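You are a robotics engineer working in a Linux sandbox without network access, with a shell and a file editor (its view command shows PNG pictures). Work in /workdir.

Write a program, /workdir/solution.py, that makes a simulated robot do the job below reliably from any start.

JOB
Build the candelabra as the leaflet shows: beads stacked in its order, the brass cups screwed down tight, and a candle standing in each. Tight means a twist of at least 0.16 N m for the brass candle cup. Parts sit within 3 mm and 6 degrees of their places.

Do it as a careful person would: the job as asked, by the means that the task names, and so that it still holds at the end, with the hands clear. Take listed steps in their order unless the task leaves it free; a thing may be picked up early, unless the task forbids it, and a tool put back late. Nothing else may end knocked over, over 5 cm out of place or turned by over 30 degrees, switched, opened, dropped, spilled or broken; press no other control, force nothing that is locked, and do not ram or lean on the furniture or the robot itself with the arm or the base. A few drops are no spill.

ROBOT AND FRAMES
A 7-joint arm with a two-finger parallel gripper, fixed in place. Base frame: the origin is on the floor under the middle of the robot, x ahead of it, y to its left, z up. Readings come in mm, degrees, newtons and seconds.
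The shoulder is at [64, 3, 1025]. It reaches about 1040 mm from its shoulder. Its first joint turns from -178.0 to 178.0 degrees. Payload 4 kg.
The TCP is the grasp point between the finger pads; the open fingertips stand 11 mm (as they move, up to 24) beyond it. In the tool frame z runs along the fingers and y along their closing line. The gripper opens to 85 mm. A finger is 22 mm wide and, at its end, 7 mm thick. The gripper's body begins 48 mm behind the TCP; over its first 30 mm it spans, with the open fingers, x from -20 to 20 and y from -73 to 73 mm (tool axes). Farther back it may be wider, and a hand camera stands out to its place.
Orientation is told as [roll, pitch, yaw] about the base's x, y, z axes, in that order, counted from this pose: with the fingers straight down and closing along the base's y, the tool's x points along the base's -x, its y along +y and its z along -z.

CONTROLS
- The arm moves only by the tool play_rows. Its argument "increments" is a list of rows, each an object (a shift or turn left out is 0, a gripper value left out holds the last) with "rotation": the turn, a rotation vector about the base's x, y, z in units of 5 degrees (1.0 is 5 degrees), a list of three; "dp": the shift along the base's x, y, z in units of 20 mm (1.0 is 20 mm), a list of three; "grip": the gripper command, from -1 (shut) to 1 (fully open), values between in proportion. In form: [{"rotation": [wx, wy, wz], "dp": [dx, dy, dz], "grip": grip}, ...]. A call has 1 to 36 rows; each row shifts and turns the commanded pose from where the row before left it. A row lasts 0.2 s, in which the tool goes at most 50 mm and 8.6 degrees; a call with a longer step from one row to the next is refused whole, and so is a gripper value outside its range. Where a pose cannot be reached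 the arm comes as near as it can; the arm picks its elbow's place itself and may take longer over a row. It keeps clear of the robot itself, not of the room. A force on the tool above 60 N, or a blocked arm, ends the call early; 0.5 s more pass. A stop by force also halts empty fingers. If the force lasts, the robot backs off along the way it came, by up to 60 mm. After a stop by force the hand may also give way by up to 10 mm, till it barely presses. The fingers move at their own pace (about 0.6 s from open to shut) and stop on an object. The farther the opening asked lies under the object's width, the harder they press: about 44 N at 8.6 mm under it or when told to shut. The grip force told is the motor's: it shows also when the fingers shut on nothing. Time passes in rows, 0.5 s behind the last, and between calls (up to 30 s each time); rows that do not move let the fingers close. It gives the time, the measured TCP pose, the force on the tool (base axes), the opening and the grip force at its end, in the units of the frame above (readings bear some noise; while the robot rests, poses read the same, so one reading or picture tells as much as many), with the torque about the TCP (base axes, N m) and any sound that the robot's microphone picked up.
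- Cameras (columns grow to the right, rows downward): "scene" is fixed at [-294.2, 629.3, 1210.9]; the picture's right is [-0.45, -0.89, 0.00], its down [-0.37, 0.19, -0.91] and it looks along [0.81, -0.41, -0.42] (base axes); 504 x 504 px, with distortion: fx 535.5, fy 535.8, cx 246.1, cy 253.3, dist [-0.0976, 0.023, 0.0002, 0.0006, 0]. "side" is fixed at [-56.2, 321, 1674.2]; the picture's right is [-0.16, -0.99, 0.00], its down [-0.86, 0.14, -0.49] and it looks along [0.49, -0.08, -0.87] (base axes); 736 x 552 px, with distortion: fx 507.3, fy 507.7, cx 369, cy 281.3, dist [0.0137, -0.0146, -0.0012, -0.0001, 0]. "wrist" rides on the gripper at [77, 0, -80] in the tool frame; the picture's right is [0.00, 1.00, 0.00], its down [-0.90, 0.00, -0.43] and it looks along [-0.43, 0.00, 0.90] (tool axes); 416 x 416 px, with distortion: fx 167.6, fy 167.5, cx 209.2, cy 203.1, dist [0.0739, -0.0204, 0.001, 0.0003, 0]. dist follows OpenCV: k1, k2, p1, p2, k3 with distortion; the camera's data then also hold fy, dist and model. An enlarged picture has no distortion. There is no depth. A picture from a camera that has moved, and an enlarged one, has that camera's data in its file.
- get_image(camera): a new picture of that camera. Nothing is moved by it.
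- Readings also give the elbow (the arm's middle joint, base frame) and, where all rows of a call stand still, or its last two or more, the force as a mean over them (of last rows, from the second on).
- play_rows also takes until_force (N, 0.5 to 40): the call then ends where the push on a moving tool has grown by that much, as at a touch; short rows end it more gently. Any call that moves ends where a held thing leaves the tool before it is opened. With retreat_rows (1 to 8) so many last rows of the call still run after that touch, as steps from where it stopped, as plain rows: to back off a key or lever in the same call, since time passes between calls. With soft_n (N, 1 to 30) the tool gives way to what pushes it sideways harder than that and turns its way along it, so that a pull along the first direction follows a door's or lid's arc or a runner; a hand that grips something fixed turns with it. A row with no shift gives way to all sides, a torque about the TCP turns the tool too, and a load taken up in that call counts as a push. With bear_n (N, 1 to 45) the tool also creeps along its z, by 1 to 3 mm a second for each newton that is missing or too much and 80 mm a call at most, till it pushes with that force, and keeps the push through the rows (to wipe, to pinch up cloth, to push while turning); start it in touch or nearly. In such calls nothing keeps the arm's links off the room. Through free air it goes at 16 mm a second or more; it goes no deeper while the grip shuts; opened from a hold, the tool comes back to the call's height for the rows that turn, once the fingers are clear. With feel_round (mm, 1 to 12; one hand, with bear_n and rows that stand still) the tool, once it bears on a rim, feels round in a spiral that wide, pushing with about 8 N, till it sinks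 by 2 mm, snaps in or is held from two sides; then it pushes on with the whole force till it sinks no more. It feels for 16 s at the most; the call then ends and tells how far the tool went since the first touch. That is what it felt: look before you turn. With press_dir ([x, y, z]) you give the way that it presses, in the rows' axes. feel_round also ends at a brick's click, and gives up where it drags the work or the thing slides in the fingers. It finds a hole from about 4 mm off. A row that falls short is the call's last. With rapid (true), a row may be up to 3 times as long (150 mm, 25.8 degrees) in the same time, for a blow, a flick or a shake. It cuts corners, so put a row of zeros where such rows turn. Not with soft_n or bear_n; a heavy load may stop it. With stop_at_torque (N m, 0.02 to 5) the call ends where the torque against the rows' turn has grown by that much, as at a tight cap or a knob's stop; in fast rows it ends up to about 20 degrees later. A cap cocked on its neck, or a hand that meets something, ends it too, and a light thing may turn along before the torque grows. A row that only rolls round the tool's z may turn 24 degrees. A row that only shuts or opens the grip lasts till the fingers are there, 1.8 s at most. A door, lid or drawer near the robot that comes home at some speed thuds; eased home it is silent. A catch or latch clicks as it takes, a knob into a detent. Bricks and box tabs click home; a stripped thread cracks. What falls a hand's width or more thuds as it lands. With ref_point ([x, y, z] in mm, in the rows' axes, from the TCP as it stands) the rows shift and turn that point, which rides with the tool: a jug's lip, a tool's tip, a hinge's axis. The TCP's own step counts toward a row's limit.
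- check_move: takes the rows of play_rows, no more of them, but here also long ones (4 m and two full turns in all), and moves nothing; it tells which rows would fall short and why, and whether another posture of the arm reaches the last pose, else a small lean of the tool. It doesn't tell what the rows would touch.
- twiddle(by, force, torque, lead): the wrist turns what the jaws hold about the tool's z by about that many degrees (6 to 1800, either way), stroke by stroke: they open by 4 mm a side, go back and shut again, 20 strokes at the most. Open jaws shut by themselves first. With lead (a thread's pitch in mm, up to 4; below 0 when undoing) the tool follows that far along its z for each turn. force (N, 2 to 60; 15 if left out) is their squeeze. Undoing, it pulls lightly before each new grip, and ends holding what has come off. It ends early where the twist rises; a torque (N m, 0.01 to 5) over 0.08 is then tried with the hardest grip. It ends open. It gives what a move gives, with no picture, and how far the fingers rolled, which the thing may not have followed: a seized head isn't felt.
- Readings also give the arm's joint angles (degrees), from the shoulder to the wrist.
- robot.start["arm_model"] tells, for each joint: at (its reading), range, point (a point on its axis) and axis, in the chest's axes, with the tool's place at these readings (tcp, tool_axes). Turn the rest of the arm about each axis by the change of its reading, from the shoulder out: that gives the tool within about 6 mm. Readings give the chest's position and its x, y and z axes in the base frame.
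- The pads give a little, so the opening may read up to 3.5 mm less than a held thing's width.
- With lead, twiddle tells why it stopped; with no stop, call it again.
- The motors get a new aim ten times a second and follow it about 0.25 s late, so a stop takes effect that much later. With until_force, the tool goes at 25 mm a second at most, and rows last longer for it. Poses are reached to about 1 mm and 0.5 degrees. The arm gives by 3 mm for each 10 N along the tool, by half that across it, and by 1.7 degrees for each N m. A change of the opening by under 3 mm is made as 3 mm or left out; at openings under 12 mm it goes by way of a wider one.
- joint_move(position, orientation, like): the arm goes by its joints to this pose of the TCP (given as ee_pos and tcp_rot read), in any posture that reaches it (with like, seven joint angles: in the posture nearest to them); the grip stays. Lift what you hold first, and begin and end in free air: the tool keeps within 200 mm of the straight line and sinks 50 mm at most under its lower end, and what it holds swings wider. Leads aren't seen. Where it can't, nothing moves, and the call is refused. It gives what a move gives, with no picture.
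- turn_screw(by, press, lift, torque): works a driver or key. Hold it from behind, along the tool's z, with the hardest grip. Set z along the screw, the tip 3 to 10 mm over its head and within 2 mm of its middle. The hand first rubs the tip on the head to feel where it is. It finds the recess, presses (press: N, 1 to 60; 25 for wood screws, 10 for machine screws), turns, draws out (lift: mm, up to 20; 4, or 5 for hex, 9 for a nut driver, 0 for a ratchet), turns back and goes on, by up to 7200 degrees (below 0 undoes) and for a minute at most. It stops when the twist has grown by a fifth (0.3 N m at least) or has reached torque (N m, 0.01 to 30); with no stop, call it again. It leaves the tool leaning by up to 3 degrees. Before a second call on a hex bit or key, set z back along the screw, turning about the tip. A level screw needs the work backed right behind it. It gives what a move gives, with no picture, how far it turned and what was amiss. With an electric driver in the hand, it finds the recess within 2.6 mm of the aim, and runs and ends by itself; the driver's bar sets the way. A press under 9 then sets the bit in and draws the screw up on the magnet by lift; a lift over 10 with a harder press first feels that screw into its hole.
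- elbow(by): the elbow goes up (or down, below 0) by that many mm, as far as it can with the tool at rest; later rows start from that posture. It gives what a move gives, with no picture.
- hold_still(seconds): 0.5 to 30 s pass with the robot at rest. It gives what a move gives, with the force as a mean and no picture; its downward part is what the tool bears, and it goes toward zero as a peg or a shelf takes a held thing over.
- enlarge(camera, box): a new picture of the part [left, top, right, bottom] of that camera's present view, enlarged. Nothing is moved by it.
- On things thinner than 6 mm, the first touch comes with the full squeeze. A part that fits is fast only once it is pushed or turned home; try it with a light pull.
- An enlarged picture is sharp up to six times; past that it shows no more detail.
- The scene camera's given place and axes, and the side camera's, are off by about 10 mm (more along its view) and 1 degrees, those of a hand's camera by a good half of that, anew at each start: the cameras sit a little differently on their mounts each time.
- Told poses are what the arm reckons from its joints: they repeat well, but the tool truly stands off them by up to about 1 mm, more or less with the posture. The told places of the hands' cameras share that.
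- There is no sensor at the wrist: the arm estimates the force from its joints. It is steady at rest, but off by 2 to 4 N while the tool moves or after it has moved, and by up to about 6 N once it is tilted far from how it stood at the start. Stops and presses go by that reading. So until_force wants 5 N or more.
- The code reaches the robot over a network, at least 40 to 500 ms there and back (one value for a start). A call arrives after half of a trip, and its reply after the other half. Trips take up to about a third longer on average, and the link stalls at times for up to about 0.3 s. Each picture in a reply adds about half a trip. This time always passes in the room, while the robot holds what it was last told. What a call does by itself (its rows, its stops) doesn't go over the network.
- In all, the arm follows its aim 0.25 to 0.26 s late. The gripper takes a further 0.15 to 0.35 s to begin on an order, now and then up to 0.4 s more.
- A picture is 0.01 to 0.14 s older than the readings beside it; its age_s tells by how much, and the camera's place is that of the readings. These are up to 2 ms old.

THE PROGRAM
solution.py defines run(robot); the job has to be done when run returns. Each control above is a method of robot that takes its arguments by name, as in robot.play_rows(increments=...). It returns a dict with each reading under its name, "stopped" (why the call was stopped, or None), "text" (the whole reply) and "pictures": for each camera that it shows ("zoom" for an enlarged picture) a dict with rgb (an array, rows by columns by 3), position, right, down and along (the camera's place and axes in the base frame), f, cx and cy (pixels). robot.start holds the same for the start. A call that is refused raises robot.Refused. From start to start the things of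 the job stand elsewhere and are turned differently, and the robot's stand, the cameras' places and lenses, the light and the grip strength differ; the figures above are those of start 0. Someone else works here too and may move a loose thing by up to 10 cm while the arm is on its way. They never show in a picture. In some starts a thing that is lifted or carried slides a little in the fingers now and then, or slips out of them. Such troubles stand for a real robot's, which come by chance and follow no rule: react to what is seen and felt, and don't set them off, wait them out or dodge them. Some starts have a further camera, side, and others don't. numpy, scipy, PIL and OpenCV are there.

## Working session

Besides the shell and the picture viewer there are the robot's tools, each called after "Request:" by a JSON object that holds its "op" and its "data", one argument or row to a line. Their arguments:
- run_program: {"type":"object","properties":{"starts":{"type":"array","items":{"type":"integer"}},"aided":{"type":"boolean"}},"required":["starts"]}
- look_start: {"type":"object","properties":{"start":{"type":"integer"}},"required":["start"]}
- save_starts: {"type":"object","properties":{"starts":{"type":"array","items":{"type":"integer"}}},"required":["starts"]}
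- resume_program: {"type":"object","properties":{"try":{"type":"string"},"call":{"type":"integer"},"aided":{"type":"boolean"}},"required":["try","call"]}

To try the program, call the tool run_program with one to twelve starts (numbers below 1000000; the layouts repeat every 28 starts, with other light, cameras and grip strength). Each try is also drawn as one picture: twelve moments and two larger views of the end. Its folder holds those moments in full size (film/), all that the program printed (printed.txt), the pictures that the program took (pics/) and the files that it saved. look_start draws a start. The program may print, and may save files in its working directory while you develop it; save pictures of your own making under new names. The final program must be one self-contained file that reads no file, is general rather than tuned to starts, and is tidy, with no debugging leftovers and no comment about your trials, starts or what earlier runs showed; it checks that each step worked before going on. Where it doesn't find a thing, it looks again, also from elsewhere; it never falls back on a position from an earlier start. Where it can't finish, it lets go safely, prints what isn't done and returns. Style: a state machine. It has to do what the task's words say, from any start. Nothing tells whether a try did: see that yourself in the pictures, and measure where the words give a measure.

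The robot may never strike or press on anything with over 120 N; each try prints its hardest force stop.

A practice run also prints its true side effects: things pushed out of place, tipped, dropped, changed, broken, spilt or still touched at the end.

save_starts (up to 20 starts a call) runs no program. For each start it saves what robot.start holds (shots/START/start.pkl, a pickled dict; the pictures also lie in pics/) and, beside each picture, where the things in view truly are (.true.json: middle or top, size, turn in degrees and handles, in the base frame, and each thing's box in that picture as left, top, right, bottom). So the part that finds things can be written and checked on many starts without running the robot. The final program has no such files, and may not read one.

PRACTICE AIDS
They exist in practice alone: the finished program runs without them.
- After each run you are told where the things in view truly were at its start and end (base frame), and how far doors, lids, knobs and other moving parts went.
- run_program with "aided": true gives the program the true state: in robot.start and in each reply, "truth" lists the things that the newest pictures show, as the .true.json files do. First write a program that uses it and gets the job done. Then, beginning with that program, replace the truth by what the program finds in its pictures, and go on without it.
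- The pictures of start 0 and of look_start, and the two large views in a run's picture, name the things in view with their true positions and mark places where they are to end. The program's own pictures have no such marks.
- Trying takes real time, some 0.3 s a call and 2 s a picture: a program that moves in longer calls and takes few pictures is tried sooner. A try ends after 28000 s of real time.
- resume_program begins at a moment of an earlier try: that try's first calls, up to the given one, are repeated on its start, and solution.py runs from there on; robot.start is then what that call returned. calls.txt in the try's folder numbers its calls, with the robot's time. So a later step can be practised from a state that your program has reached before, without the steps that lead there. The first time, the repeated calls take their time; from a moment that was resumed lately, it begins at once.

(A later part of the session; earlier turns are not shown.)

Request:
{"op": "run_program", "data": {
  "starts": [86,88,91,92,93,95,96,97,100,101,103,104]
}}

```text
start 86: the program ran to its end; ended at 1287 s after 621 calls; force stops 0; side effects: none; picture: runs/035_start86/film.png
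truly, at the start (base frame, mm): candelabra base middle [616.0, 237.0, 827.0], turned -62.0 degrees; teal cone bead middle [789.0, 81.0, 761.0], turned 53.0 degrees; yellow ball bead middle [831.0, -39.0, 763.0], turned 10.0 degrees; red disc bead middle [204.0, 363.0, 757.0], turned 38.0 degrees; purple hexagon bead middle [482.0, 145.0, 759.0], turned -65.0 degrees; pink ball bead middle [263.0, 400.0, 763.0], turned 132.0 degrees; green cube bead middle [920.0, 63.0, 762.0], turned 55.0 degrees; orange disc bead middle [226.0, 483.0, 753.0], turned -17.0 degrees; blue ball bead middle [614.0, 418.0, 763.0], turned 82.0 degrees; red cone bead middle [612.0, -1.0, 761.0], turned -47.0 degrees; yellow cube bead middle [411.0, 528.0, 762.0], turned -121.0 degrees; blue disc bead middle [738.0, -169.0, 755.0], turned -72.0 degrees; white hexagon bead middle [540.0, 496.0, 759.0], turned -84.0 degrees; candle middle [543.0, 134.0, 805.0], turned -45.0 degrees; candle middle [582.0, 95.0, 805.0], turned -45.0 degrees; candle middle [621.0, 57.0, 805.0], turned -45.0 degrees
truly, at the end (base frame, mm): candelabra base middle [615.0, 237.0, 827.0], turned -62.0 degrees; teal cone bead middle [568.0, 326.0, 793.0], turned 98.0 degrees; yellow ball bead middle [568.0, 326.0, 819.0], turned 42.0 degrees; red disc bead middle [568.0, 326.0, 841.0], turned -41.0 degrees; purple hexagon bead middle [614.0, 238.0, 791.0], turned -62.0 degrees; pink ball bead middle [614.0, 238.0, 815.0], turned 103.0 degrees; green cube bead middle [614.0, 237.0, 842.0], turned 28.0 degrees; orange disc bead middle [615.0, 237.0, 863.0], turned -128.0 degrees; blue ball bead middle [615.0, 238.0, 885.0], turned 74.0 degrees; red cone bead middle [662.0, 150.0, 793.0], turned -58.0 degrees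; yellow cube bead middle [662.0, 150.0, 818.0], turned -152.0 degrees; blue disc bead middle [662.0, 150.0, 839.0], turned -43.0 degrees; white hexagon bead middle [662.0, 149.0, 857.0], turned -63.0 degrees; candle middle [568.0, 325.0, 915.0], turned -14.0 degrees; candle middle [662.0, 149.0, 933.0], turned -30.0 degrees; candle middle [615.0, 238.0, 965.0], turned -18.0 degrees
done: teal cone on the short rod
done: purple hexagon on the tall rod
done: red cone on the medium rod
done: yellow ball on the short rod
done: pink ball on the tall rod
done: yellow cube on the medium rod
[182] thread, red disc on the short rod: it stopped 3.1 mm into its way in
done: red disc on the short rod
done: green cube on the tall rod
done: blue disc on the medium rod
done: orange disc on the tall rod
done: white hexagon on the medium rod
done: blue ball on the tall rod
done: cup on the short rod
done: cup on the medium rod
done: cup on the tall rod
done: candle on the short rod
done: candle on the medium rod
done: candle on the tall rod
The candelabra is built.
t 1286.5 calls 621 cpu 133

start 88: the program ran to its end; ended at 1365 s after 720 calls; force stops 0; side effects: none; picture: runs/035_start88/film.png
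truly, at the start (base frame, mm): candelabra base middle [565.0, 429.0, 827.0], turned 154.0 degrees; teal cone bead middle [380.0, 237.0, 761.0], turned -95.0 degrees; yellow ball bead middle [610.0, 175.0, 763.0], turned 19.0 degrees; red disc bead middle [178.0, 361.0, 753.0], turned -69.0 degrees; purple hexagon bead middle [561.0, 225.0, 759.0], turned -144.0 degrees; pink ball bead middle [228.0, 573.0, 763.0], turned 66.0 degrees; green cube bead middle [787.0, 197.0, 762.0], turned 109.0 degrees; orange disc bead middle [454.0, 318.0, 757.0], turned -159.0 degrees; blue ball bead middle [491.0, 266.0, 763.0], turned -43.0 degrees; red cone bead middle [849.0, 118.0, 761.0], turned 16.0 degrees; yellow cube bead middle [273.0, 505.0, 762.0], turned 94.0 degrees; blue disc bead middle [531.0, 74.0, 757.0], turned 36.0 degrees; white hexagon bead middle [232.0, 302.0, 755.0], turned 7.0 degrees; candle middle [472.0, 205.0, 805.0], turned -45.0 degrees; candle middle [511.0, 166.0, 805.0], turned -45.0 degrees; candle middle [550.0, 127.0, 805.0], turned -45.0 degrees
truly, at the end (base frame, mm): candelabra base middle [564.0, 429.0, 827.0], turned 154.0 degrees; teal cone bead middle [654.0, 385.0, 793.0], turned -137.0 degrees; yellow ball bead middle [654.0, 386.0, 819.0], turned 128.0 degrees; red disc bead middle [654.0, 386.0, 841.0], turned 12.0 degrees; purple hexagon bead middle [564.0, 429.0, 791.0], turned -86.0 degrees; pink ball bead middle [564.0, 429.0, 815.0], turned 19.0 degrees; green cube bead middle [563.0, 429.0, 842.0], turned 154.0 degrees; orange disc bead middle [563.0, 429.0, 863.0], turned 165.0 degrees; blue ball bead middle [563.0, 429.0, 885.0], turned -42.0 degrees; red cone bead middle [473.0, 473.0, 793.0], turned 94.0 degrees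; yellow cube bead middle [474.0, 473.0, 818.0], turned 64.0 degrees; blue disc bead middle [473.0, 473.0, 839.0], turned 58.0 degrees; white hexagon bead middle [473.0, 472.0, 857.0], turned -85.0 degrees; candle middle [653.0, 386.0, 915.0], turned -26.0 degrees; candle middle [473.0, 473.0, 933.0], turned 6.0 degrees; candle middle [563.0, 429.0, 965.0], turned -24.0 degrees
done: teal cone on the short rod
done: purple hexagon on the tall rod
[89] pick, red cone on the medium rod: it has been moved
[93] look, red cone on the medium rod: it has been moved
done: red cone on the medium rod
done: yellow ball on the short rod
done: pink ball on the tall rod
done: yellow cube on the medium rod
done: red disc on the short rod
done: green cube on the tall rod
done: blue disc on the medium rod
done: orange disc on the tall rod
done: white hexagon on the medium rod
done: blue ball on the tall rod
done: cup on the short rod
done: cup on the medium rod
done: cup on the tall rod
done: candle on the short rod
done: candle on the medium rod
done: candle on the tall rod
The candelabra is built.
t 1365.1 calls 720 cpu 144

start 91: the program ran to its end; ended at 1482 s after 778 calls; force stops 0; side effects: none; picture: runs/035_start91/film.png
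truly, at the start (base frame, mm): candelabra base middle [651.0, -32.0, 827.0], turned -90.0 degrees; teal cone bead middle [545.0, -140.0, 761.0], turned -175.0 degrees; yellow ball bead middle [730.0, -228.0, 763.0], turned 18.0 degrees; red disc bead middle [581.0, 189.0, 757.0], turned -50.0 degrees; purple hexagon bead middle [645.0, -390.0, 759.0], turned 71.0 degrees; pink ball bead middle [744.0, -29.0, 763.0], turned -91.0 degrees; green cube bead middle [432.0, -428.0, 762.0], turned -14.0 degrees; orange disc bead middle [658.0, 267.0, 757.0], turned 86.0 degrees; blue ball bead middle [653.0, 183.0, 763.0], turned -155.0 degrees; red cone bead middle [526.0, -374.0, 761.0], turned 100.0 degrees; yellow cube bead middle [567.0, 97.0, 762.0], turned 158.0 degrees; blue disc bead middle [469.0, -298.0, 757.0], turned 107.0 degrees; white hexagon bead middle [633.0, 381.0, 755.0], turned -73.0 degrees; candle middle [491.0, -87.0, 805.0], turned -90.0 degrees; candle middle [491.0, -142.0, 805.0], turned -90.0 degrees; candle middle [491.0, -197.0, 805.0], turned -90.0 degrees
truly, at the end (base frame, mm): candelabra base middle [651.0, -32.0, 827.0], turned -90.0 degrees; teal cone bead middle [651.0, 69.0, 793.0], turned -73.0 degrees; yellow ball bead middle [652.0, 68.0, 819.0], turned 28.0 degrees; red disc bead middle [651.0, 68.0, 841.0], turned -71.0 degrees; purple hexagon bead middle [651.0, -32.0, 791.0], turned 91.0 degrees; pink ball bead middle [651.0, -32.0, 815.0], turned -89.0 degrees; green cube bead middle [651.0, -32.0, 842.0], turned -1.0 degrees; orange disc bead middle [651.0, -32.0, 863.0], turned 72.0 degrees; blue ball bead middle [651.0, -32.0, 885.0], turned -175.0 degrees; red cone bead middle [650.0, -132.0, 793.0], turned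 125.0 degrees; yellow cube bead middle [651.0, -132.0, 818.0], turned 89.0 degrees; blue disc bead middle [650.0, -132.0, 839.0], turned 150.0 degrees; white hexagon bead middle [651.0, -132.0, 857.0], turned -151.0 degrees; candle middle [651.0, 68.0, 915.0], turned -45.0 degrees; candle middle [650.0, -132.0, 933.0], turned -60.0 degrees; candle middle [651.0, -32.0, 965.0], turned -60.0 degrees
[72] thread, teal cone on the short rod: it stopped 2.1 mm into its way in
done: teal cone on the short rod
done: purple hexagon on the tall rod
[109] pick, red cone on the medium rod: it has been moved
[113] look, red cone on the medium rod: it has been moved
done: red cone on the medium rod
done: yellow ball on the short rod
done: pink ball on the tall rod
done: yellow cube on the medium rod
[213] thread, red disc on the short rod: it stopped 3.2 mm into its way in
[220] thread, red disc on the short rod: it stopped 3.3 mm into its way in
[227] thread, red disc on the short rod: it stopped 3.8 mm into its way in
[234] thread, red disc on the short rod: it stopped 2.3 mm into its way in
done: red disc on the short rod
done: green cube on the tall rod
done: blue disc on the medium rod
done: orange disc on the tall rod
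done: white hexagon on the medium rod
done: blue ball on the tall rod
[360] pick, cup on the short rod: stopped in row 3: the held thing left the tool; the commanded pose is now the measured one
done: cup on the short rod
done: cup on the medium rod
done: cup on the tall rod
done: candle on the short rod
done: candle on the medium rod
done: candle on the tall rod
The candelabra is built.
t 1482.1 calls 778 cpu 159

start 92: the program ran to its end; ended at 1620 s after 675 calls; force stops 0; side effects: none; picture: runs/035_start92/film.png
truly, at the start (base frame, mm): candelabra base middle [615.0, 375.0, 827.0], turned -46.0 degrees; teal cone bead middle [519.0, 113.0, 760.0], turned -65.0 degrees; yellow ball bead middle [724.0, 377.0, 763.0], turned 37.0 degrees; red disc bead middle [433.0, 483.0, 757.0], turned -138.0 degrees; purple hexagon bead middle [480.0, 320.0, 759.0], turned 178.0 degrees; pink ball bead middle [288.0, 511.0, 763.0], turned -75.0 degrees; green cube bead middle [867.0, 21.0, 753.0], turned -46.0 degrees; orange disc bead middle [578.0, 538.0, 757.0], turned 18.0 degrees; blue ball bead middle [346.0, 406.0, 763.0], turned -155.0 degrees; red cone bead middle [783.0, 134.0, 761.0], turned -9.0 degrees; yellow cube bead middle [352.0, 638.0, 762.0], turned 41.0 degrees; blue disc bead middle [432.0, 200.0, 754.0], turned 85.0 degrees; white hexagon bead middle [298.0, 618.0, 759.0], turned 63.0 degrees; candle middle [537.0, 225.0, 805.0], turned -46.0 degrees; candle middle [575.0, 185.0, 805.0], turned -46.0 degrees; candle middle [613.0, 145.0, 805.0], turned -46.0 degrees
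truly, at the end (base frame, mm): candelabra base middle [615.0, 375.0, 827.0], turned -47.0 degrees; teal cone bead middle [546.0, 448.0, 793.0], turned 10.0 degrees; yellow ball bead middle [546.0, 448.0, 819.0], turned 48.0 degrees; red disc bead middle [546.0, 448.0, 841.0], turned -164.0 degrees; purple hexagon bead middle [614.0, 375.0, 791.0], turned -168.0 degrees; pink ball bead middle [614.0, 375.0, 815.0], turned -109.0 degrees; green cube bead middle [615.0, 375.0, 842.0], turned 43.0 degrees; orange disc bead middle [615.0, 375.0, 863.0], turned 12.0 degrees; blue ball bead middle [615.0, 375.0, 885.0], turned 170.0 degrees; red cone bead middle [684.0, 303.0, 793.0], turned 13.0 degrees; yellow cube bead middle [683.0, 302.0, 818.0], turned 43.0 degrees; blue disc bead middle [683.0, 303.0, 839.0], turned -71.0 degrees; white hexagon bead middle [683.0, 303.0, 857.0], turned 72.0 degrees; candle middle [546.0, 448.0, 915.0], turned -16.0 degrees; candle middle [683.0, 302.0, 933.0], turned -33.0 degrees; candle middle [614.0, 375.0, 965.0], turned -34.0 degrees
done: teal cone on the short rod
done: purple hexagon on the tall rod
done: red cone on the medium rod
done: yellow ball on the short rod
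[129] pick, pink ball on the tall rod: it has been moved
[133] look, pink ball on the tall rod: it has been moved
done: pink ball on the tall rod
done: yellow cube on the medium rod
done: red disc on the short rod
done: green cube on the tall rod
done: blue disc on the medium rod
done: orange disc on the tall rod
done: white hexagon on the medium rod
done: blue ball on the tall rod
[304] look, cup on the short rod: it isn't where it was
done: cup on the short rod
done: cup on the medium rod
done: cup on the tall rod
done: candle on the short rod
done: candle on the medium rod
done: candle on the tall rod
The candelabra is built.
t 1620.2 calls 675 cpu 203

start 93: the program ran to its end; ended at 1426 s after 611 calls; force stops 0; side effects: none; picture: runs/035_start93/film.png
truly, at the start (base frame, mm): candelabra base middle [428.0, 436.0, 827.0], turned 140.0 degrees; teal cone bead middle [764.0, 99.0, 761.0], turned 155.0 degrees; yellow ball bead middle [656.0, 183.0, 763.0], turned -14.0 degrees; red disc bead middle [296.0, 297.0, 757.0], turned -148.0 degrees; purple hexagon bead middle [697.0, 243.0, 759.0], turned 43.0 degrees; pink ball bead middle [408.0, 587.0, 763.0], turned 177.0 degrees; green cube bead middle [769.0, 218.0, 762.0], turned 110.0 degrees; orange disc bead middle [288.0, 681.0, 757.0], turned -165.0 degrees; blue ball bead middle [470.0, 549.0, 763.0], turned 156.0 degrees; red cone bead middle [658.0, -10.0, 761.0], turned -133.0 degrees; yellow cube bead middle [352.0, 256.0, 762.0], turned 3.0 degrees; blue disc bead middle [608.0, 132.0, 757.0], turned -89.0 degrees; white hexagon bead middle [150.0, 436.0, 759.0], turned -103.0 degrees; candle middle [425.0, 242.0, 805.0], turned -44.0 degrees; candle middle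 [465.0, 203.0, 805.0], turned -44.0 degrees; candle middle [504.0, 165.0, 805.0], turned -44.0 degrees
truly, at the end (base frame, mm): candelabra base middle [428.0, 435.0, 827.0], turned 140.0 degrees; teal cone bead middle [505.0, 370.0, 793.0], turned -173.0 degrees; yellow ball bead middle [505.0, 371.0, 819.0], turned 1.0 degrees; red disc bead middle [505.0, 371.0, 841.0], turned 136.0 degrees; purple hexagon bead middle [428.0, 435.0, 791.0], turned 79.0 degrees; pink ball bead middle [428.0, 435.0, 815.0], turned 154.0 degrees; green cube bead middle [428.0, 435.0, 842.0], turned 139.0 degrees; orange disc bead middle [429.0, 435.0, 863.0], turned 167.0 degrees; blue ball bead middle [429.0, 435.0, 885.0], turned 154.0 degrees; red cone bead middle [352.0, 500.0, 793.0], turned -30.0 degrees; yellow cube bead middle [352.0, 500.0, 818.0], turned -130.0 degrees; blue disc bead middle [352.0, 500.0, 839.0], turned -8.0 degrees; white hexagon bead middle [353.0, 500.0, 857.0], turned 140.0 degrees; candle middle [504.0, 370.0, 915.0], turned -11.0 degrees; candle middle [352.0, 500.0, 933.0], turned 19.0 degrees; candle middle [429.0, 435.0, 965.0], turned -12.0 degrees
done: teal cone on the short rod
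done: purple hexagon on the tall rod
done: red cone on the medium rod
done: yellow ball on the short rod
done: pink ball on the tall rod
done: yellow cube on the medium rod
done: red disc on the short rod
done: green cube on the tall rod
done: blue disc on the medium rod
done: orange disc on the tall rod
done: white hexagon on the medium rod
done: blue ball on the tall rod
done: cup on the short rod
done: cup on the medium rod
done: cup on the tall rod
done: candle on the short rod
done: candle on the medium rod
done: candle on the tall rod
The candelabra is built.
t 1425.8 calls 611 cpu 135

start 95: the program ran to its end; ended at 1266 s after 701 calls; force stops 0; side effects: none; picture: runs/035_start95/film.png
truly, at the start (base frame, mm): candelabra base middle [572.0, 347.0, 827.0], turned 149.0 degrees; teal cone bead middle [666.0, 65.0, 761.0], turned 48.0 degrees; yellow ball bead middle [678.0, 136.0, 763.0], turned -50.0 degrees; red disc bead middle [115.0, 467.0, 757.0], turned -123.0 degrees; purple hexagon bead middle [421.0, 309.0, 759.0], turned 38.0 degrees; pink ball bead middle [373.0, 512.0, 763.0], turned -56.0 degrees; green cube bead middle [797.0, 187.0, 762.0], turned -169.0 degrees; orange disc bead middle [242.0, 642.0, 757.0], turned 99.0 degrees; blue ball bead middle [472.0, 562.0, 763.0], turned 8.0 degrees; red cone bead middle [387.0, 159.0, 759.0], turned -169.0 degrees; yellow cube bead middle [111.0, 576.0, 758.0], turned 43.0 degrees; blue disc bead middle [653.0, -19.0, 757.0], turned 160.0 degrees; white hexagon bead middle [249.0, 286.0, 755.0], turned -140.0 degrees; candle middle [437.0, 240.0, 805.0], turned -45.0 degrees; candle middle [476.0, 202.0, 805.0], turned -45.0 degrees; candle middle [515.0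, 163.0, 805.0], turned -45.0 degrees
truly, at the end (base frame, mm): candelabra base middle [572.0, 348.0, 827.0], turned 149.0 degrees; teal cone bead middle [658.0, 296.0, 793.0], turned 64.0 degrees; yellow ball bead middle [657.0, 297.0, 819.0], turned -23.0 degrees; red disc bead middle [657.0, 296.0, 841.0], turned 110.0 degrees; purple hexagon bead middle [572.0, 348.0, 791.0], turned 149.0 degrees; pink ball bead middle [571.0, 348.0, 815.0], turned -74.0 degrees; green cube bead middle [572.0, 347.0, 842.0], turned -121.0 degrees; orange disc bead middle [571.0, 348.0, 863.0], turned 64.0 degrees; blue ball bead middle [572.0, 348.0, 885.0], turned -4.0 degrees; red cone bead middle [486.0, 400.0, 793.0], turned -158.0 degrees; yellow cube bead middle [487.0, 400.0, 818.0], turned -31.0 degrees; blue disc bead middle [486.0, 400.0, 839.0], turned -156.0 degrees; white hexagon bead middle [486.0, 400.0, 857.0], turned -152.0 degrees; candle middle [657.0, 296.0, 915.0], turned -32.0 degrees; candle middle [486.0, 400.0, 933.0], turned -1.0 degrees; candle middle [571.0, 348.0, 965.0], turned -35.0 degrees
done: teal cone on the short rod
[73] carry, purple hexagon on the tall rod: stopped in row 5: the held thing left the tool; the commanded pose is now the measured one
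done: purple hexagon on the tall rod
done: red cone on the medium rod
done: yellow ball on the short rod
done: pink ball on the tall rod
done: yellow cube on the medium rod
done: red disc on the short rod
done: green cube on the tall rod
done: blue disc on the medium rod
done: orange disc on the tall rod
done: white hexagon on the medium rod
done: blue ball on the tall rod
done: cup on the short rod
done: cup on the medium rod
done: cup on the tall rod
done: candle on the short rod
done: candle on the medium rod
done: candle on the tall rod
The candelabra is built.
t 1266.4 calls 701 cpu 145

start 96: the program ran to its end; ended at 1320 s after 632 calls; force stops 0; side effects: none; picture: runs/035_start96/film.png
truly, at the start (base frame, mm): candelabra base middle [582.0, 376.0, 827.0], turned 138.0 degrees; teal cone bead middle [531.0, 278.0, 761.0], turned 147.0 degrees; yellow ball bead middle [600.0, 233.0, 763.0], turned 13.0 degrees; red disc bead middle [233.0, 397.0, 757.0], turned -126.0 degrees; purple hexagon bead middle [406.0, 361.0, 759.0], turned 32.0 degrees; pink ball bead middle [119.0, 518.0, 763.0], turned 128.0 degrees; green cube bead middle [729.0, 212.0, 762.0], turned -40.0 degrees; orange disc bead middle [328.0, 656.0, 757.0], turned 71.0 degrees; blue ball bead middle [579.0, 583.0, 754.0], turned -153.0 degrees; red cone bead middle [372.0, 299.0, 761.0], turned 132.0 degrees; yellow cube bead middle [166.0, 447.0, 762.0], turned -91.0 degrees; blue disc bead middle [433.0, 205.0, 757.0], turned -61.0 degrees; white hexagon bead middle [487.0, 579.0, 759.0], turned -67.0 degrees; candle middle [441.0, 287.0, 805.0], turned -44.0 degrees; candle middle [481.0, 249.0, 805.0], turned -44.0 degrees; candle middle [520.0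, 211.0, 805.0], turned -44.0 degrees
truly, at the end (base frame, mm): candelabra base middle [582.0, 376.0, 827.0], turned 137.0 degrees; teal cone bead middle [655.0, 309.0, 793.0], turned 107.0 degrees; yellow ball bead middle [655.0, 309.0, 819.0], turned 16.0 degrees; red disc bead middle [655.0, 309.0, 841.0], turned 126.0 degrees; purple hexagon bead middle [582.0, 376.0, 791.0], turned 16.0 degrees; pink ball bead middle [582.0, 376.0, 815.0], turned 124.0 degrees; green cube bead middle [581.0, 377.0, 842.0], turned -43.0 degrees; orange disc bead middle [581.0, 376.0, 863.0], turned 59.0 degrees; blue ball bead middle [582.0, 376.0, 885.0], turned -165.0 degrees; red cone bead middle [508.0, 444.0, 793.0], turned 136.0 degrees; yellow cube bead middle [508.0, 444.0, 818.0], turned -133.0 degrees; blue disc bead middle [508.0, 445.0, 839.0], turned 79.0 degrees; white hexagon bead middle [508.0, 445.0, 857.0], turned -43.0 degrees; candle middle [508.0, 444.0, 933.0], turned -26.0 degrees; candle middle [655.0, 308.0, 915.0], turned -13.0 degrees; candle middle [582.0, 376.0, 965.0], turned -42.0 degrees
done: teal cone on the short rod
done: purple hexagon on the tall rod
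done: red cone on the medium rod
done: yellow ball on the short rod
done: pink ball on the tall rod
done: yellow cube on the medium rod
done: red disc on the short rod
done: green cube on the tall rod
done: blue disc on the medium rod
done: orange disc on the tall rod
[266] thread, white hexagon on the medium rod: it stopped 2.5 mm into its way in
done: white hexagon on the medium rod
done: blue ball on the tall rod
done: cup on the short rod
done: cup on the medium rod
done: cup on the tall rod
done: candle on the short rod
done: candle on the medium rod
done: candle on the tall rod
The candelabra is built.
t 1320.2 calls 632 cpu 145

start 97: the program ran to its end; ended at 1392 s after 708 calls; force stops 0; side effects: none; picture: runs/035_start97/film.png
truly, at the start (base frame, mm): candelabra base middle [672.0, 345.0, 827.0], turned -53.0 degrees; teal cone bead middle [868.0, 239.0, 761.0], turned 22.0 degrees; yellow ball bead middle [746.0, -20.0, 756.0], turned -30.0 degrees; red disc bead middle [310.0, 602.0, 757.0], turned 173.0 degrees; purple hexagon bead middle [406.0, 251.0, 758.0], turned 12.0 degrees; pink ball bead middle [427.0, 430.0, 763.0], turned 31.0 degrees; green cube bead middle [605.0, 74.0, 762.0], turned 41.0 degrees; orange disc bead middle [364.0, 308.0, 757.0], turned 150.0 degrees; blue ball bead middle [218.0, 461.0, 763.0], turned -150.0 degrees; red cone bead middle [726.0, 125.0, 761.0], turned 15.0 degrees; yellow cube bead middle [236.0, 397.0, 757.0], turned -132.0 degrees; blue disc bead middle [561.0, 137.0, 757.0], turned -4.0 degrees; white hexagon bead middle [398.0, 649.0, 759.0], turned 177.0 degrees; candle middle [520.0, 267.0, 805.0], turned -43.0 degrees; candle middle [560.0, 229.0, 805.0], turned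 -43.0 degrees; candle middle [601.0, 192.0, 805.0], turned -43.0 degrees
truly, at the end (base frame, mm): candelabra base middle [671.0, 345.0, 827.0], turned -53.0 degrees; teal cone bead middle [612.0, 426.0, 793.0], turned 58.0 degrees; yellow ball bead middle [611.0, 426.0, 819.0], turned 12.0 degrees; red disc bead middle [612.0, 425.0, 841.0], turned 133.0 degrees; purple hexagon bead middle [672.0, 345.0, 791.0], turned 5.0 degrees; pink ball bead middle [672.0, 345.0, 815.0], turned 20.0 degrees; green cube bead middle [672.0, 345.0, 842.0], turned 37.0 degrees; orange disc bead middle [672.0, 345.0, 863.0], turned 168.0 degrees; blue ball bead middle [671.0, 345.0, 885.0], turned 169.0 degrees; red cone bead middle [731.0, 265.0, 793.0], turned 37.0 degrees; yellow cube bead middle [731.0, 265.0, 818.0], turned -54.0 degrees; blue disc bead middle [731.0, 265.0, 839.0], turned -73.0 degrees; white hexagon bead middle [731.0, 265.0, 857.0], turned 127.0 degrees; candle middle [671.0, 345.0, 965.0], turned -36.0 degrees; candle middle [611.0, 425.0, 915.0], turned -6.0 degrees; candle middle [731.0, 265.0, 933.0], turned -37.0 degrees
done: teal cone on the short rod
[68] pick, purple hexagon on the tall rod: it has been moved
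[72] look, purple hexagon on the tall rod: it has been moved
done: purple hexagon on the tall rod
done: red cone on the medium rod
done: yellow ball on the short rod
done: pink ball on the tall rod
done: yellow cube on the medium rod
done: red disc on the short rod
done: green cube on the tall rod
done: blue disc on the medium rod
done: orange disc on the tall rod
done: white hexagon on the medium rod
done: blue ball on the tall rod
[304] look, cup on the short rod: it has been moved
done: cup on the short rod
done: cup on the medium rod
done: cup on the tall rod
done: candle on the short rod
done: candle on the medium rod
done: candle on the tall rod
The candelabra is built.
t 1391.6 calls 708 cpu 182

start 100: the program ran to its end; ended at 1414 s after 640 calls; force stops 0; side effects: none; picture: runs/035_start100/film.png
truly, at the start (base frame, mm): candelabra base middle [570.0, 331.0, 827.0], turned -45.0 degrees; teal cone bead middle [692.0, 356.0, 759.0], turned 13.0 degrees; yellow ball bead middle [720.0, 48.0, 763.0], turned 159.0 degrees; red disc bead middle [193.0, 347.0, 754.0], turned -159.0 degrees; purple hexagon bead middle [565.0, -21.0, 757.0], turned 156.0 degrees; pink ball bead middle [434.0, 299.0, 763.0], turned -150.0 degrees; green cube bead middle [862.0, 104.0, 762.0], turned -86.0 degrees; orange disc bead middle [463.0, 532.0, 757.0], turned 20.0 degrees; blue ball bead middle [321.0, 628.0, 763.0], turned -158.0 degrees; red cone bead middle [499.0, 35.0, 757.0], turned -65.0 degrees; yellow cube bead middle [316.0, 514.0, 762.0], turned 108.0 degrees; blue disc bead middle [773.0, 223.0, 757.0], turned -118.0 degrees; white hexagon bead middle [371.0, 406.0, 759.0], turned -170.0 degrees; candle middle [496.0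, 179.0, 805.0], turned -45.0 degrees; candle middle [535.0, 140.0, 805.0], turned -45.0 degrees; candle middle [574.0, 101.0, 805.0], turned -45.0 degrees
truly, at the end (base frame, mm): candelabra base middle [570.0, 331.0, 827.0], turned -45.0 degrees; teal cone bead middle [499.0, 402.0, 793.0], turned 14.0 degrees; yellow ball bead middle [499.0, 402.0, 819.0], turned -159.0 degrees; red disc bead middle [499.0, 402.0, 841.0], turned 153.0 degrees; purple hexagon bead middle [571.0, 332.0, 791.0], turned -46.0 degrees; pink ball bead middle [570.0, 332.0, 815.0], turned -167.0 degrees; green cube bead middle [570.0, 332.0, 842.0], turned -46.0 degrees; orange disc bead middle [571.0, 332.0, 863.0], turned -1.0 degrees; blue ball bead middle [571.0, 332.0, 885.0], turned -175.0 degrees; red cone bead middle [641.0, 261.0, 793.0], turned 101.0 degrees; yellow cube bead middle [641.0, 261.0, 818.0], turned 134.0 degrees; blue disc bead middle [641.0, 260.0, 839.0], turned -112.0 degrees; white hexagon bead middle [641.0, 261.0, 857.0], turned -165.0 degrees; candle middle [499.0, 401.0, 915.0], turned 2.0 degrees; candle middle [641.0, 260.0, 933.0], turned -15.0 degrees; candle middle [570.0, 331.0, 965.0], turned -36.0 degrees
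done: teal cone on the short rod
done: purple hexagon on the tall rod
done: red cone on the medium rod
done: yellow ball on the short rod
done: pink ball on the tall rod
done: yellow cube on the medium rod
done: red disc on the short rod
done: green cube on the tall rod
done: blue disc on the medium rod
done: orange disc on the tall rod
[291] thread, white hexagon on the medium rod: it stopped 3.1 mm into its way in
done: white hexagon on the medium rod
done: blue ball on the tall rod
done: cup on the short rod
done: cup on the medium rod
done: cup on the tall rod
done: candle on the short rod
done: candle on the medium rod
done: candle on the tall rod
The candelabra is built.
t 1413.4 calls 640 cpu 169

start 101: the program ran to its end; ended at 1194 s after 644 calls; force stops 0; side effects: none; picture: runs/035_start101/film.png
truly, at the start (base frame, mm): candelabra base middle [545.0, 456.0, 827.0], turned 101.0 degrees; teal cone bead middle [748.0, 280.0, 761.0], turned -19.0 degrees; yellow ball bead middle [606.0, 218.0, 763.0], turned -129.0 degrees; red disc bead middle [421.0, 307.0, 757.0], turned 136.0 degrees; purple hexagon bead middle [664.0, 193.0, 759.0], turned -36.0 degrees; pink ball bead middle [176.0, 616.0, 763.0], turned -102.0 degrees; green cube bead middle [504.0, 144.0, 762.0], turned 54.0 degrees; orange disc bead middle [269.0, 464.0, 757.0], turned -87.0 degrees; blue ball bead middle [327.0, 605.0, 763.0], turned 145.0 degrees; red cone bead middle [579.0, 24.0, 759.0], turned 27.0 degrees; yellow cube bead middle [267.0, 375.0, 762.0], turned 19.0 degrees; blue disc bead middle [434.0, 171.0, 756.0], turned -152.0 degrees; white hexagon bead middle [225.0, 535.0, 759.0], turned 47.0 degrees; candle middle [463.0,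 266.0, 805.0], turned -44.0 degrees; candle middle [502.0, 228.0, 805.0], turned -44.0 degrees; candle middle [542.0, 189.0, 805.0], turned -44.0 degrees
truly, at the end (base frame, mm): candelabra base middle [545.0, 456.0, 827.0], turned 101.0 degrees; teal cone bead middle [564.0, 358.0, 793.0], turned 8.0 degrees; yellow ball bead middle [564.0, 358.0, 819.0], turned -81.0 degrees; red disc bead middle [564.0, 358.0, 841.0], turned 76.0 degrees; purple hexagon bead middle [545.0, 456.0, 791.0], turned 37.0 degrees; pink ball bead middle [544.0, 456.0, 815.0], turned -135.0 degrees; green cube bead middle [545.0, 455.0, 842.0], turned 101.0 degrees; orange disc bead middle [545.0, 456.0, 863.0], turned -114.0 degrees; blue ball bead middle [545.0, 456.0, 885.0], turned 111.0 degrees; red cone bead middle [526.0, 554.0, 793.0], turned 42.0 degrees; yellow cube bead middle [526.0, 554.0, 818.0], turned 11.0 degrees; blue disc bead middle [525.0, 554.0, 839.0], turned 69.0 degrees; white hexagon bead middle [525.0, 554.0, 857.0], turned 41.0 degrees; candle middle [564.0, 358.0, 915.0], turned -4.0 degrees; candle middle [526.0, 554.0, 933.0], turned -5.0 degrees; candle middle [545.0, 456.0, 965.0], turned -19.0 degrees
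done: teal cone on the short rod
done: purple hexagon on the tall rod
done: red cone on the medium rod
done: yellow ball on the short rod
done: pink ball on the tall rod
done: yellow cube on the medium rod
done: red disc on the short rod
done: green cube on the tall rod
done: blue disc on the medium rod
done: orange disc on the tall rod
done: white hexagon on the medium rod
done: blue ball on the tall rod
done: cup on the short rod
done: cup on the medium rod
done: cup on the tall rod
done: candle on the short rod
done: candle on the medium rod
done: candle on the tall rod
The candelabra is built.
t 1193.9 calls 644 cpu 140

start 103: the program ran to its end; ended at 1970 s after 1179 calls; force stops 0; side effects: none; picture: runs/035_start103/film.png
truly, at the start (base frame, mm): candelabra base middle [539.0, 589.0, 825.0], turned 129.0 degrees; teal cone bead middle [757.0, 303.0, 761.0], turned 20.0 degrees; yellow ball bead middle [786.0, 194.0, 763.0], turned 22.0 degrees; red disc bead middle [196.0, 449.0, 757.0], turned -7.0 degrees; purple hexagon bead middle [694.0, 194.0, 759.0], turned 6.0 degrees; pink ball bead middle [344.0, 505.0, 763.0], turned 8.0 degrees; green cube bead middle [660.0, 286.0, 762.0], turned -57.0 degrees; orange disc bead middle [247.0, 643.0, 757.0], turned -62.0 degrees; blue ball bead middle [308.0, 407.0, 763.0], turned 5.0 degrees; red cone bead middle [707.0, 78.0, 761.0], turned 96.0 degrees; yellow cube bead middle [113.0, 480.0, 755.0], turned 140.0 degrees; blue disc bead middle [457.0, 438.0, 757.0], turned -138.0 degrees; white hexagon bead middle [269.0, 346.0, 756.0], turned -59.0 degrees; candle middle [472.0, 276.0, 805.0], turned -45.0 degrees; candle middle [511.0, 237.0, 805.0], turned -45.0 degrees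; candle middle [550.0, 198.0, 805.0], turned -45.0 degrees
truly, at the end (base frame, mm): candelabra base middle [541.0, 592.0, 824.0], turned 130.0 degrees; teal cone bead middle [601.0, 512.0, 791.0], turned 51.0 degrees; yellow ball bead middle [605.0, 515.0, 817.0], turned 50.0 degrees; red disc bead middle [608.0, 518.0, 838.0], turned 46.0 degrees; purple hexagon bead middle [536.0, 588.0, 788.0], turned 9.0 degrees; pink ball bead middle [540.0, 590.0, 812.0], turned -41.0 degrees; green cube bead middle [543.0, 594.0, 838.0], turned 40.0 degrees; orange disc bead middle [546.0, 597.0, 859.0], turned -119.0 degrees; blue ball bead middle [549.0, 600.0, 881.0], turned -81.0 degrees; red cone bead middle [472.0, 664.0, 789.0], turned -177.0 degrees; yellow cube bead middle [475.0, 667.0, 814.0], turned 40.0 degrees; blue disc bead middle [478.0, 669.0, 834.0], turned -177.0 degrees; white hexagon bead middle [481.0, 672.0, 852.0], turned 131.0 degrees; candle middle [172.0, 559.0, 760.0], turned 8.0 degrees; candle middle [511.0, 237.0, 805.0], turned -45.0 degrees; candle middle [549.0, 198.0, 805.0], turned -45.0 degrees
done: teal cone on the short rod
done: purple hexagon on the tall rod
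done: red cone on the medium rod
done: yellow ball on the short rod
done: pink ball on the tall rod
done: yellow cube on the medium rod
done: red disc on the short rod
done: green cube on the tall rod
done: blue disc on the medium rod
done: orange disc on the tall rod
done: white hexagon on the medium rod
done: blue ball on the tall rod
done: cup on the short rod
done: cup on the medium rod
done: cup on the tall rod
[1096] stand, candle on the short rod: it stopped -0.2 mm into its way in
[1103] stand, candle on the short rod: it stopped -0.3 mm into its way in
[1110] stand, candle on the short rod: it stopped -0.6 mm into its way in
[1117] stand, candle on the short rod: it stopped 0.4 mm into its way in
[1124] stand, candle on the short rod: it stopped -0.6 mm into its way in
[1131] stand, candle on the short rod: it stopped -0.3 mm into its way in
[1138] stand, candle on the short rod: it stopped -0.7 mm into its way in
[1145] stand, candle on the short rod: it stopped -0.4 mm into its way in
[1152] stand, candle on the short rod: it stopped 0.4 mm into its way in
[1158] stand, candle on the short rod: it stopped -0.3 mm into its way in
[1165] stand, candle on the short rod: it stopped -0.7 mm into its way in
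[1172] stand, candle on the short rod: it stopped 0.1 mm into its way in
Not done: candle on the short rod, candle on the medium rod, candle on the tall rod
t 1970.3 calls 1179 cpu 174

start 104: the program ran to its end; ended at 349 s after 315 calls; force stops 0; side effects: none; picture: runs/035_start104/film.png
truly, at the start (base frame, mm): candelabra base middle [582.0, 392.0, 827.0], turned -45.0 degrees; teal cone bead middle [764.0, 181.0, 761.0], turned -131.0 degrees; yellow ball bead middle [629.0, 234.0, 763.0], turned -61.0 degrees; red disc bead middle [289.0, 630.0, 757.0], turned 14.0 degrees; purple hexagon bead middle [776.0, 281.0, 759.0], turned -111.0 degrees; pink ball bead middle [438.0, 227.0, 763.0], turned -38.0 degrees; green cube bead middle [697.0, -77.0, 757.0], turned 108.0 degrees; orange disc bead middle [393.0, 638.0, 757.0], turned -126.0 degrees; blue ball bead middle [362.0, 315.0, 763.0], turned 125.0 degrees; red cone bead middle [713.0, -2.0, 761.0], turned -151.0 degrees; yellow cube bead middle [168.0, 562.0, 758.0], turned 34.0 degrees; blue disc bead middle [593.0, 76.0, 757.0], turned 120.0 degrees; white hexagon bead middle [182.0, 451.0, 759.0], turned 2.0 degrees; candle middle [508.0, 240.0, 805.0], turned -45.0 degrees; candle middle [547.0, 202.0, 805.0], turned -45.0 degrees; candle middle [585.0, 163.0, 805.0], turned -45.0 degrees
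truly, at the end (base frame, mm): candelabra base middle [582.0, 392.0, 827.0], turned -45.0 degrees; teal cone bead middle [764.0, 181.0, 761.0], turned -131.0 degrees; yellow ball bead middle [629.0, 234.0, 763.0], turned -61.0 degrees; red disc bead middle [289.0, 630.0, 757.0], turned 14.0 degrees; purple hexagon bead middle [776.0, 281.0, 759.0], turned -111.0 degrees; pink ball bead middle [438.0, 227.0, 763.0], turned -38.0 degrees; green cube bead middle [697.0, -77.0, 757.0], turned 108.0 degrees; orange disc bead middle [393.0, 638.0, 757.0], turned -126.0 degrees; blue ball bead middle [362.0, 315.0, 763.0], turned 125.0 degrees; red cone bead middle [713.0, -2.0, 761.0], turned -151.0 degrees; yellow cube bead middle [168.0, 562.0, 758.0], turned 34.0 degrees; blue disc bead middle [593.0, 76.0, 757.0], turned 120.0 degrees; white hexagon bead middle [182.0, 451.0, 759.0], turned 2.0 degrees; candle middle [508.0, 240.0, 805.0], turned -45.0 degrees; candle middle [547.0, 202.0, 805.0], turned -45.0 degrees; candle middle [585.0, 163.0, 805.0], turned -45.0 degrees
[28] survey, at the start: the leaflet isn't seen
[56] survey, at the start: the leaflet isn't seen
[84] survey, at the start: the leaflet isn't seen
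[112] survey, at the start: the leaflet isn't seen
[140] survey, at the start: the leaflet isn't seen
[169] survey, at the start: the leaflet isn't seen
[197] survey, at the start: the leaflet isn't seen
[226] survey, at the start: the leaflet isn't seen
[254] survey, at the start: the leaflet isn't seen
[283] survey, at the start: the leaflet isn't seen
[284] survey, at the start: can't get an overview
[313] survey, at the start: the leaflet isn't seen
Not done: teal cone on the short rod, purple hexagon on the tall rod, red cone on the medium rod, yellow ball on the short rod, pink ball on the tall rod, yellow cube on the medium rod, red disc on the short rod, green cube on the tall rod, blue disc on the medium rod, orange disc on the tall rod, white hexagon on the medium rod, blue ball on the tall rod, cup on the short rod, cup on the medium rod, cup on the tall rod, candle on the short rod, candle on the medium rod, candle on the tall rod
t 349.1 calls 314 cpu 31
```

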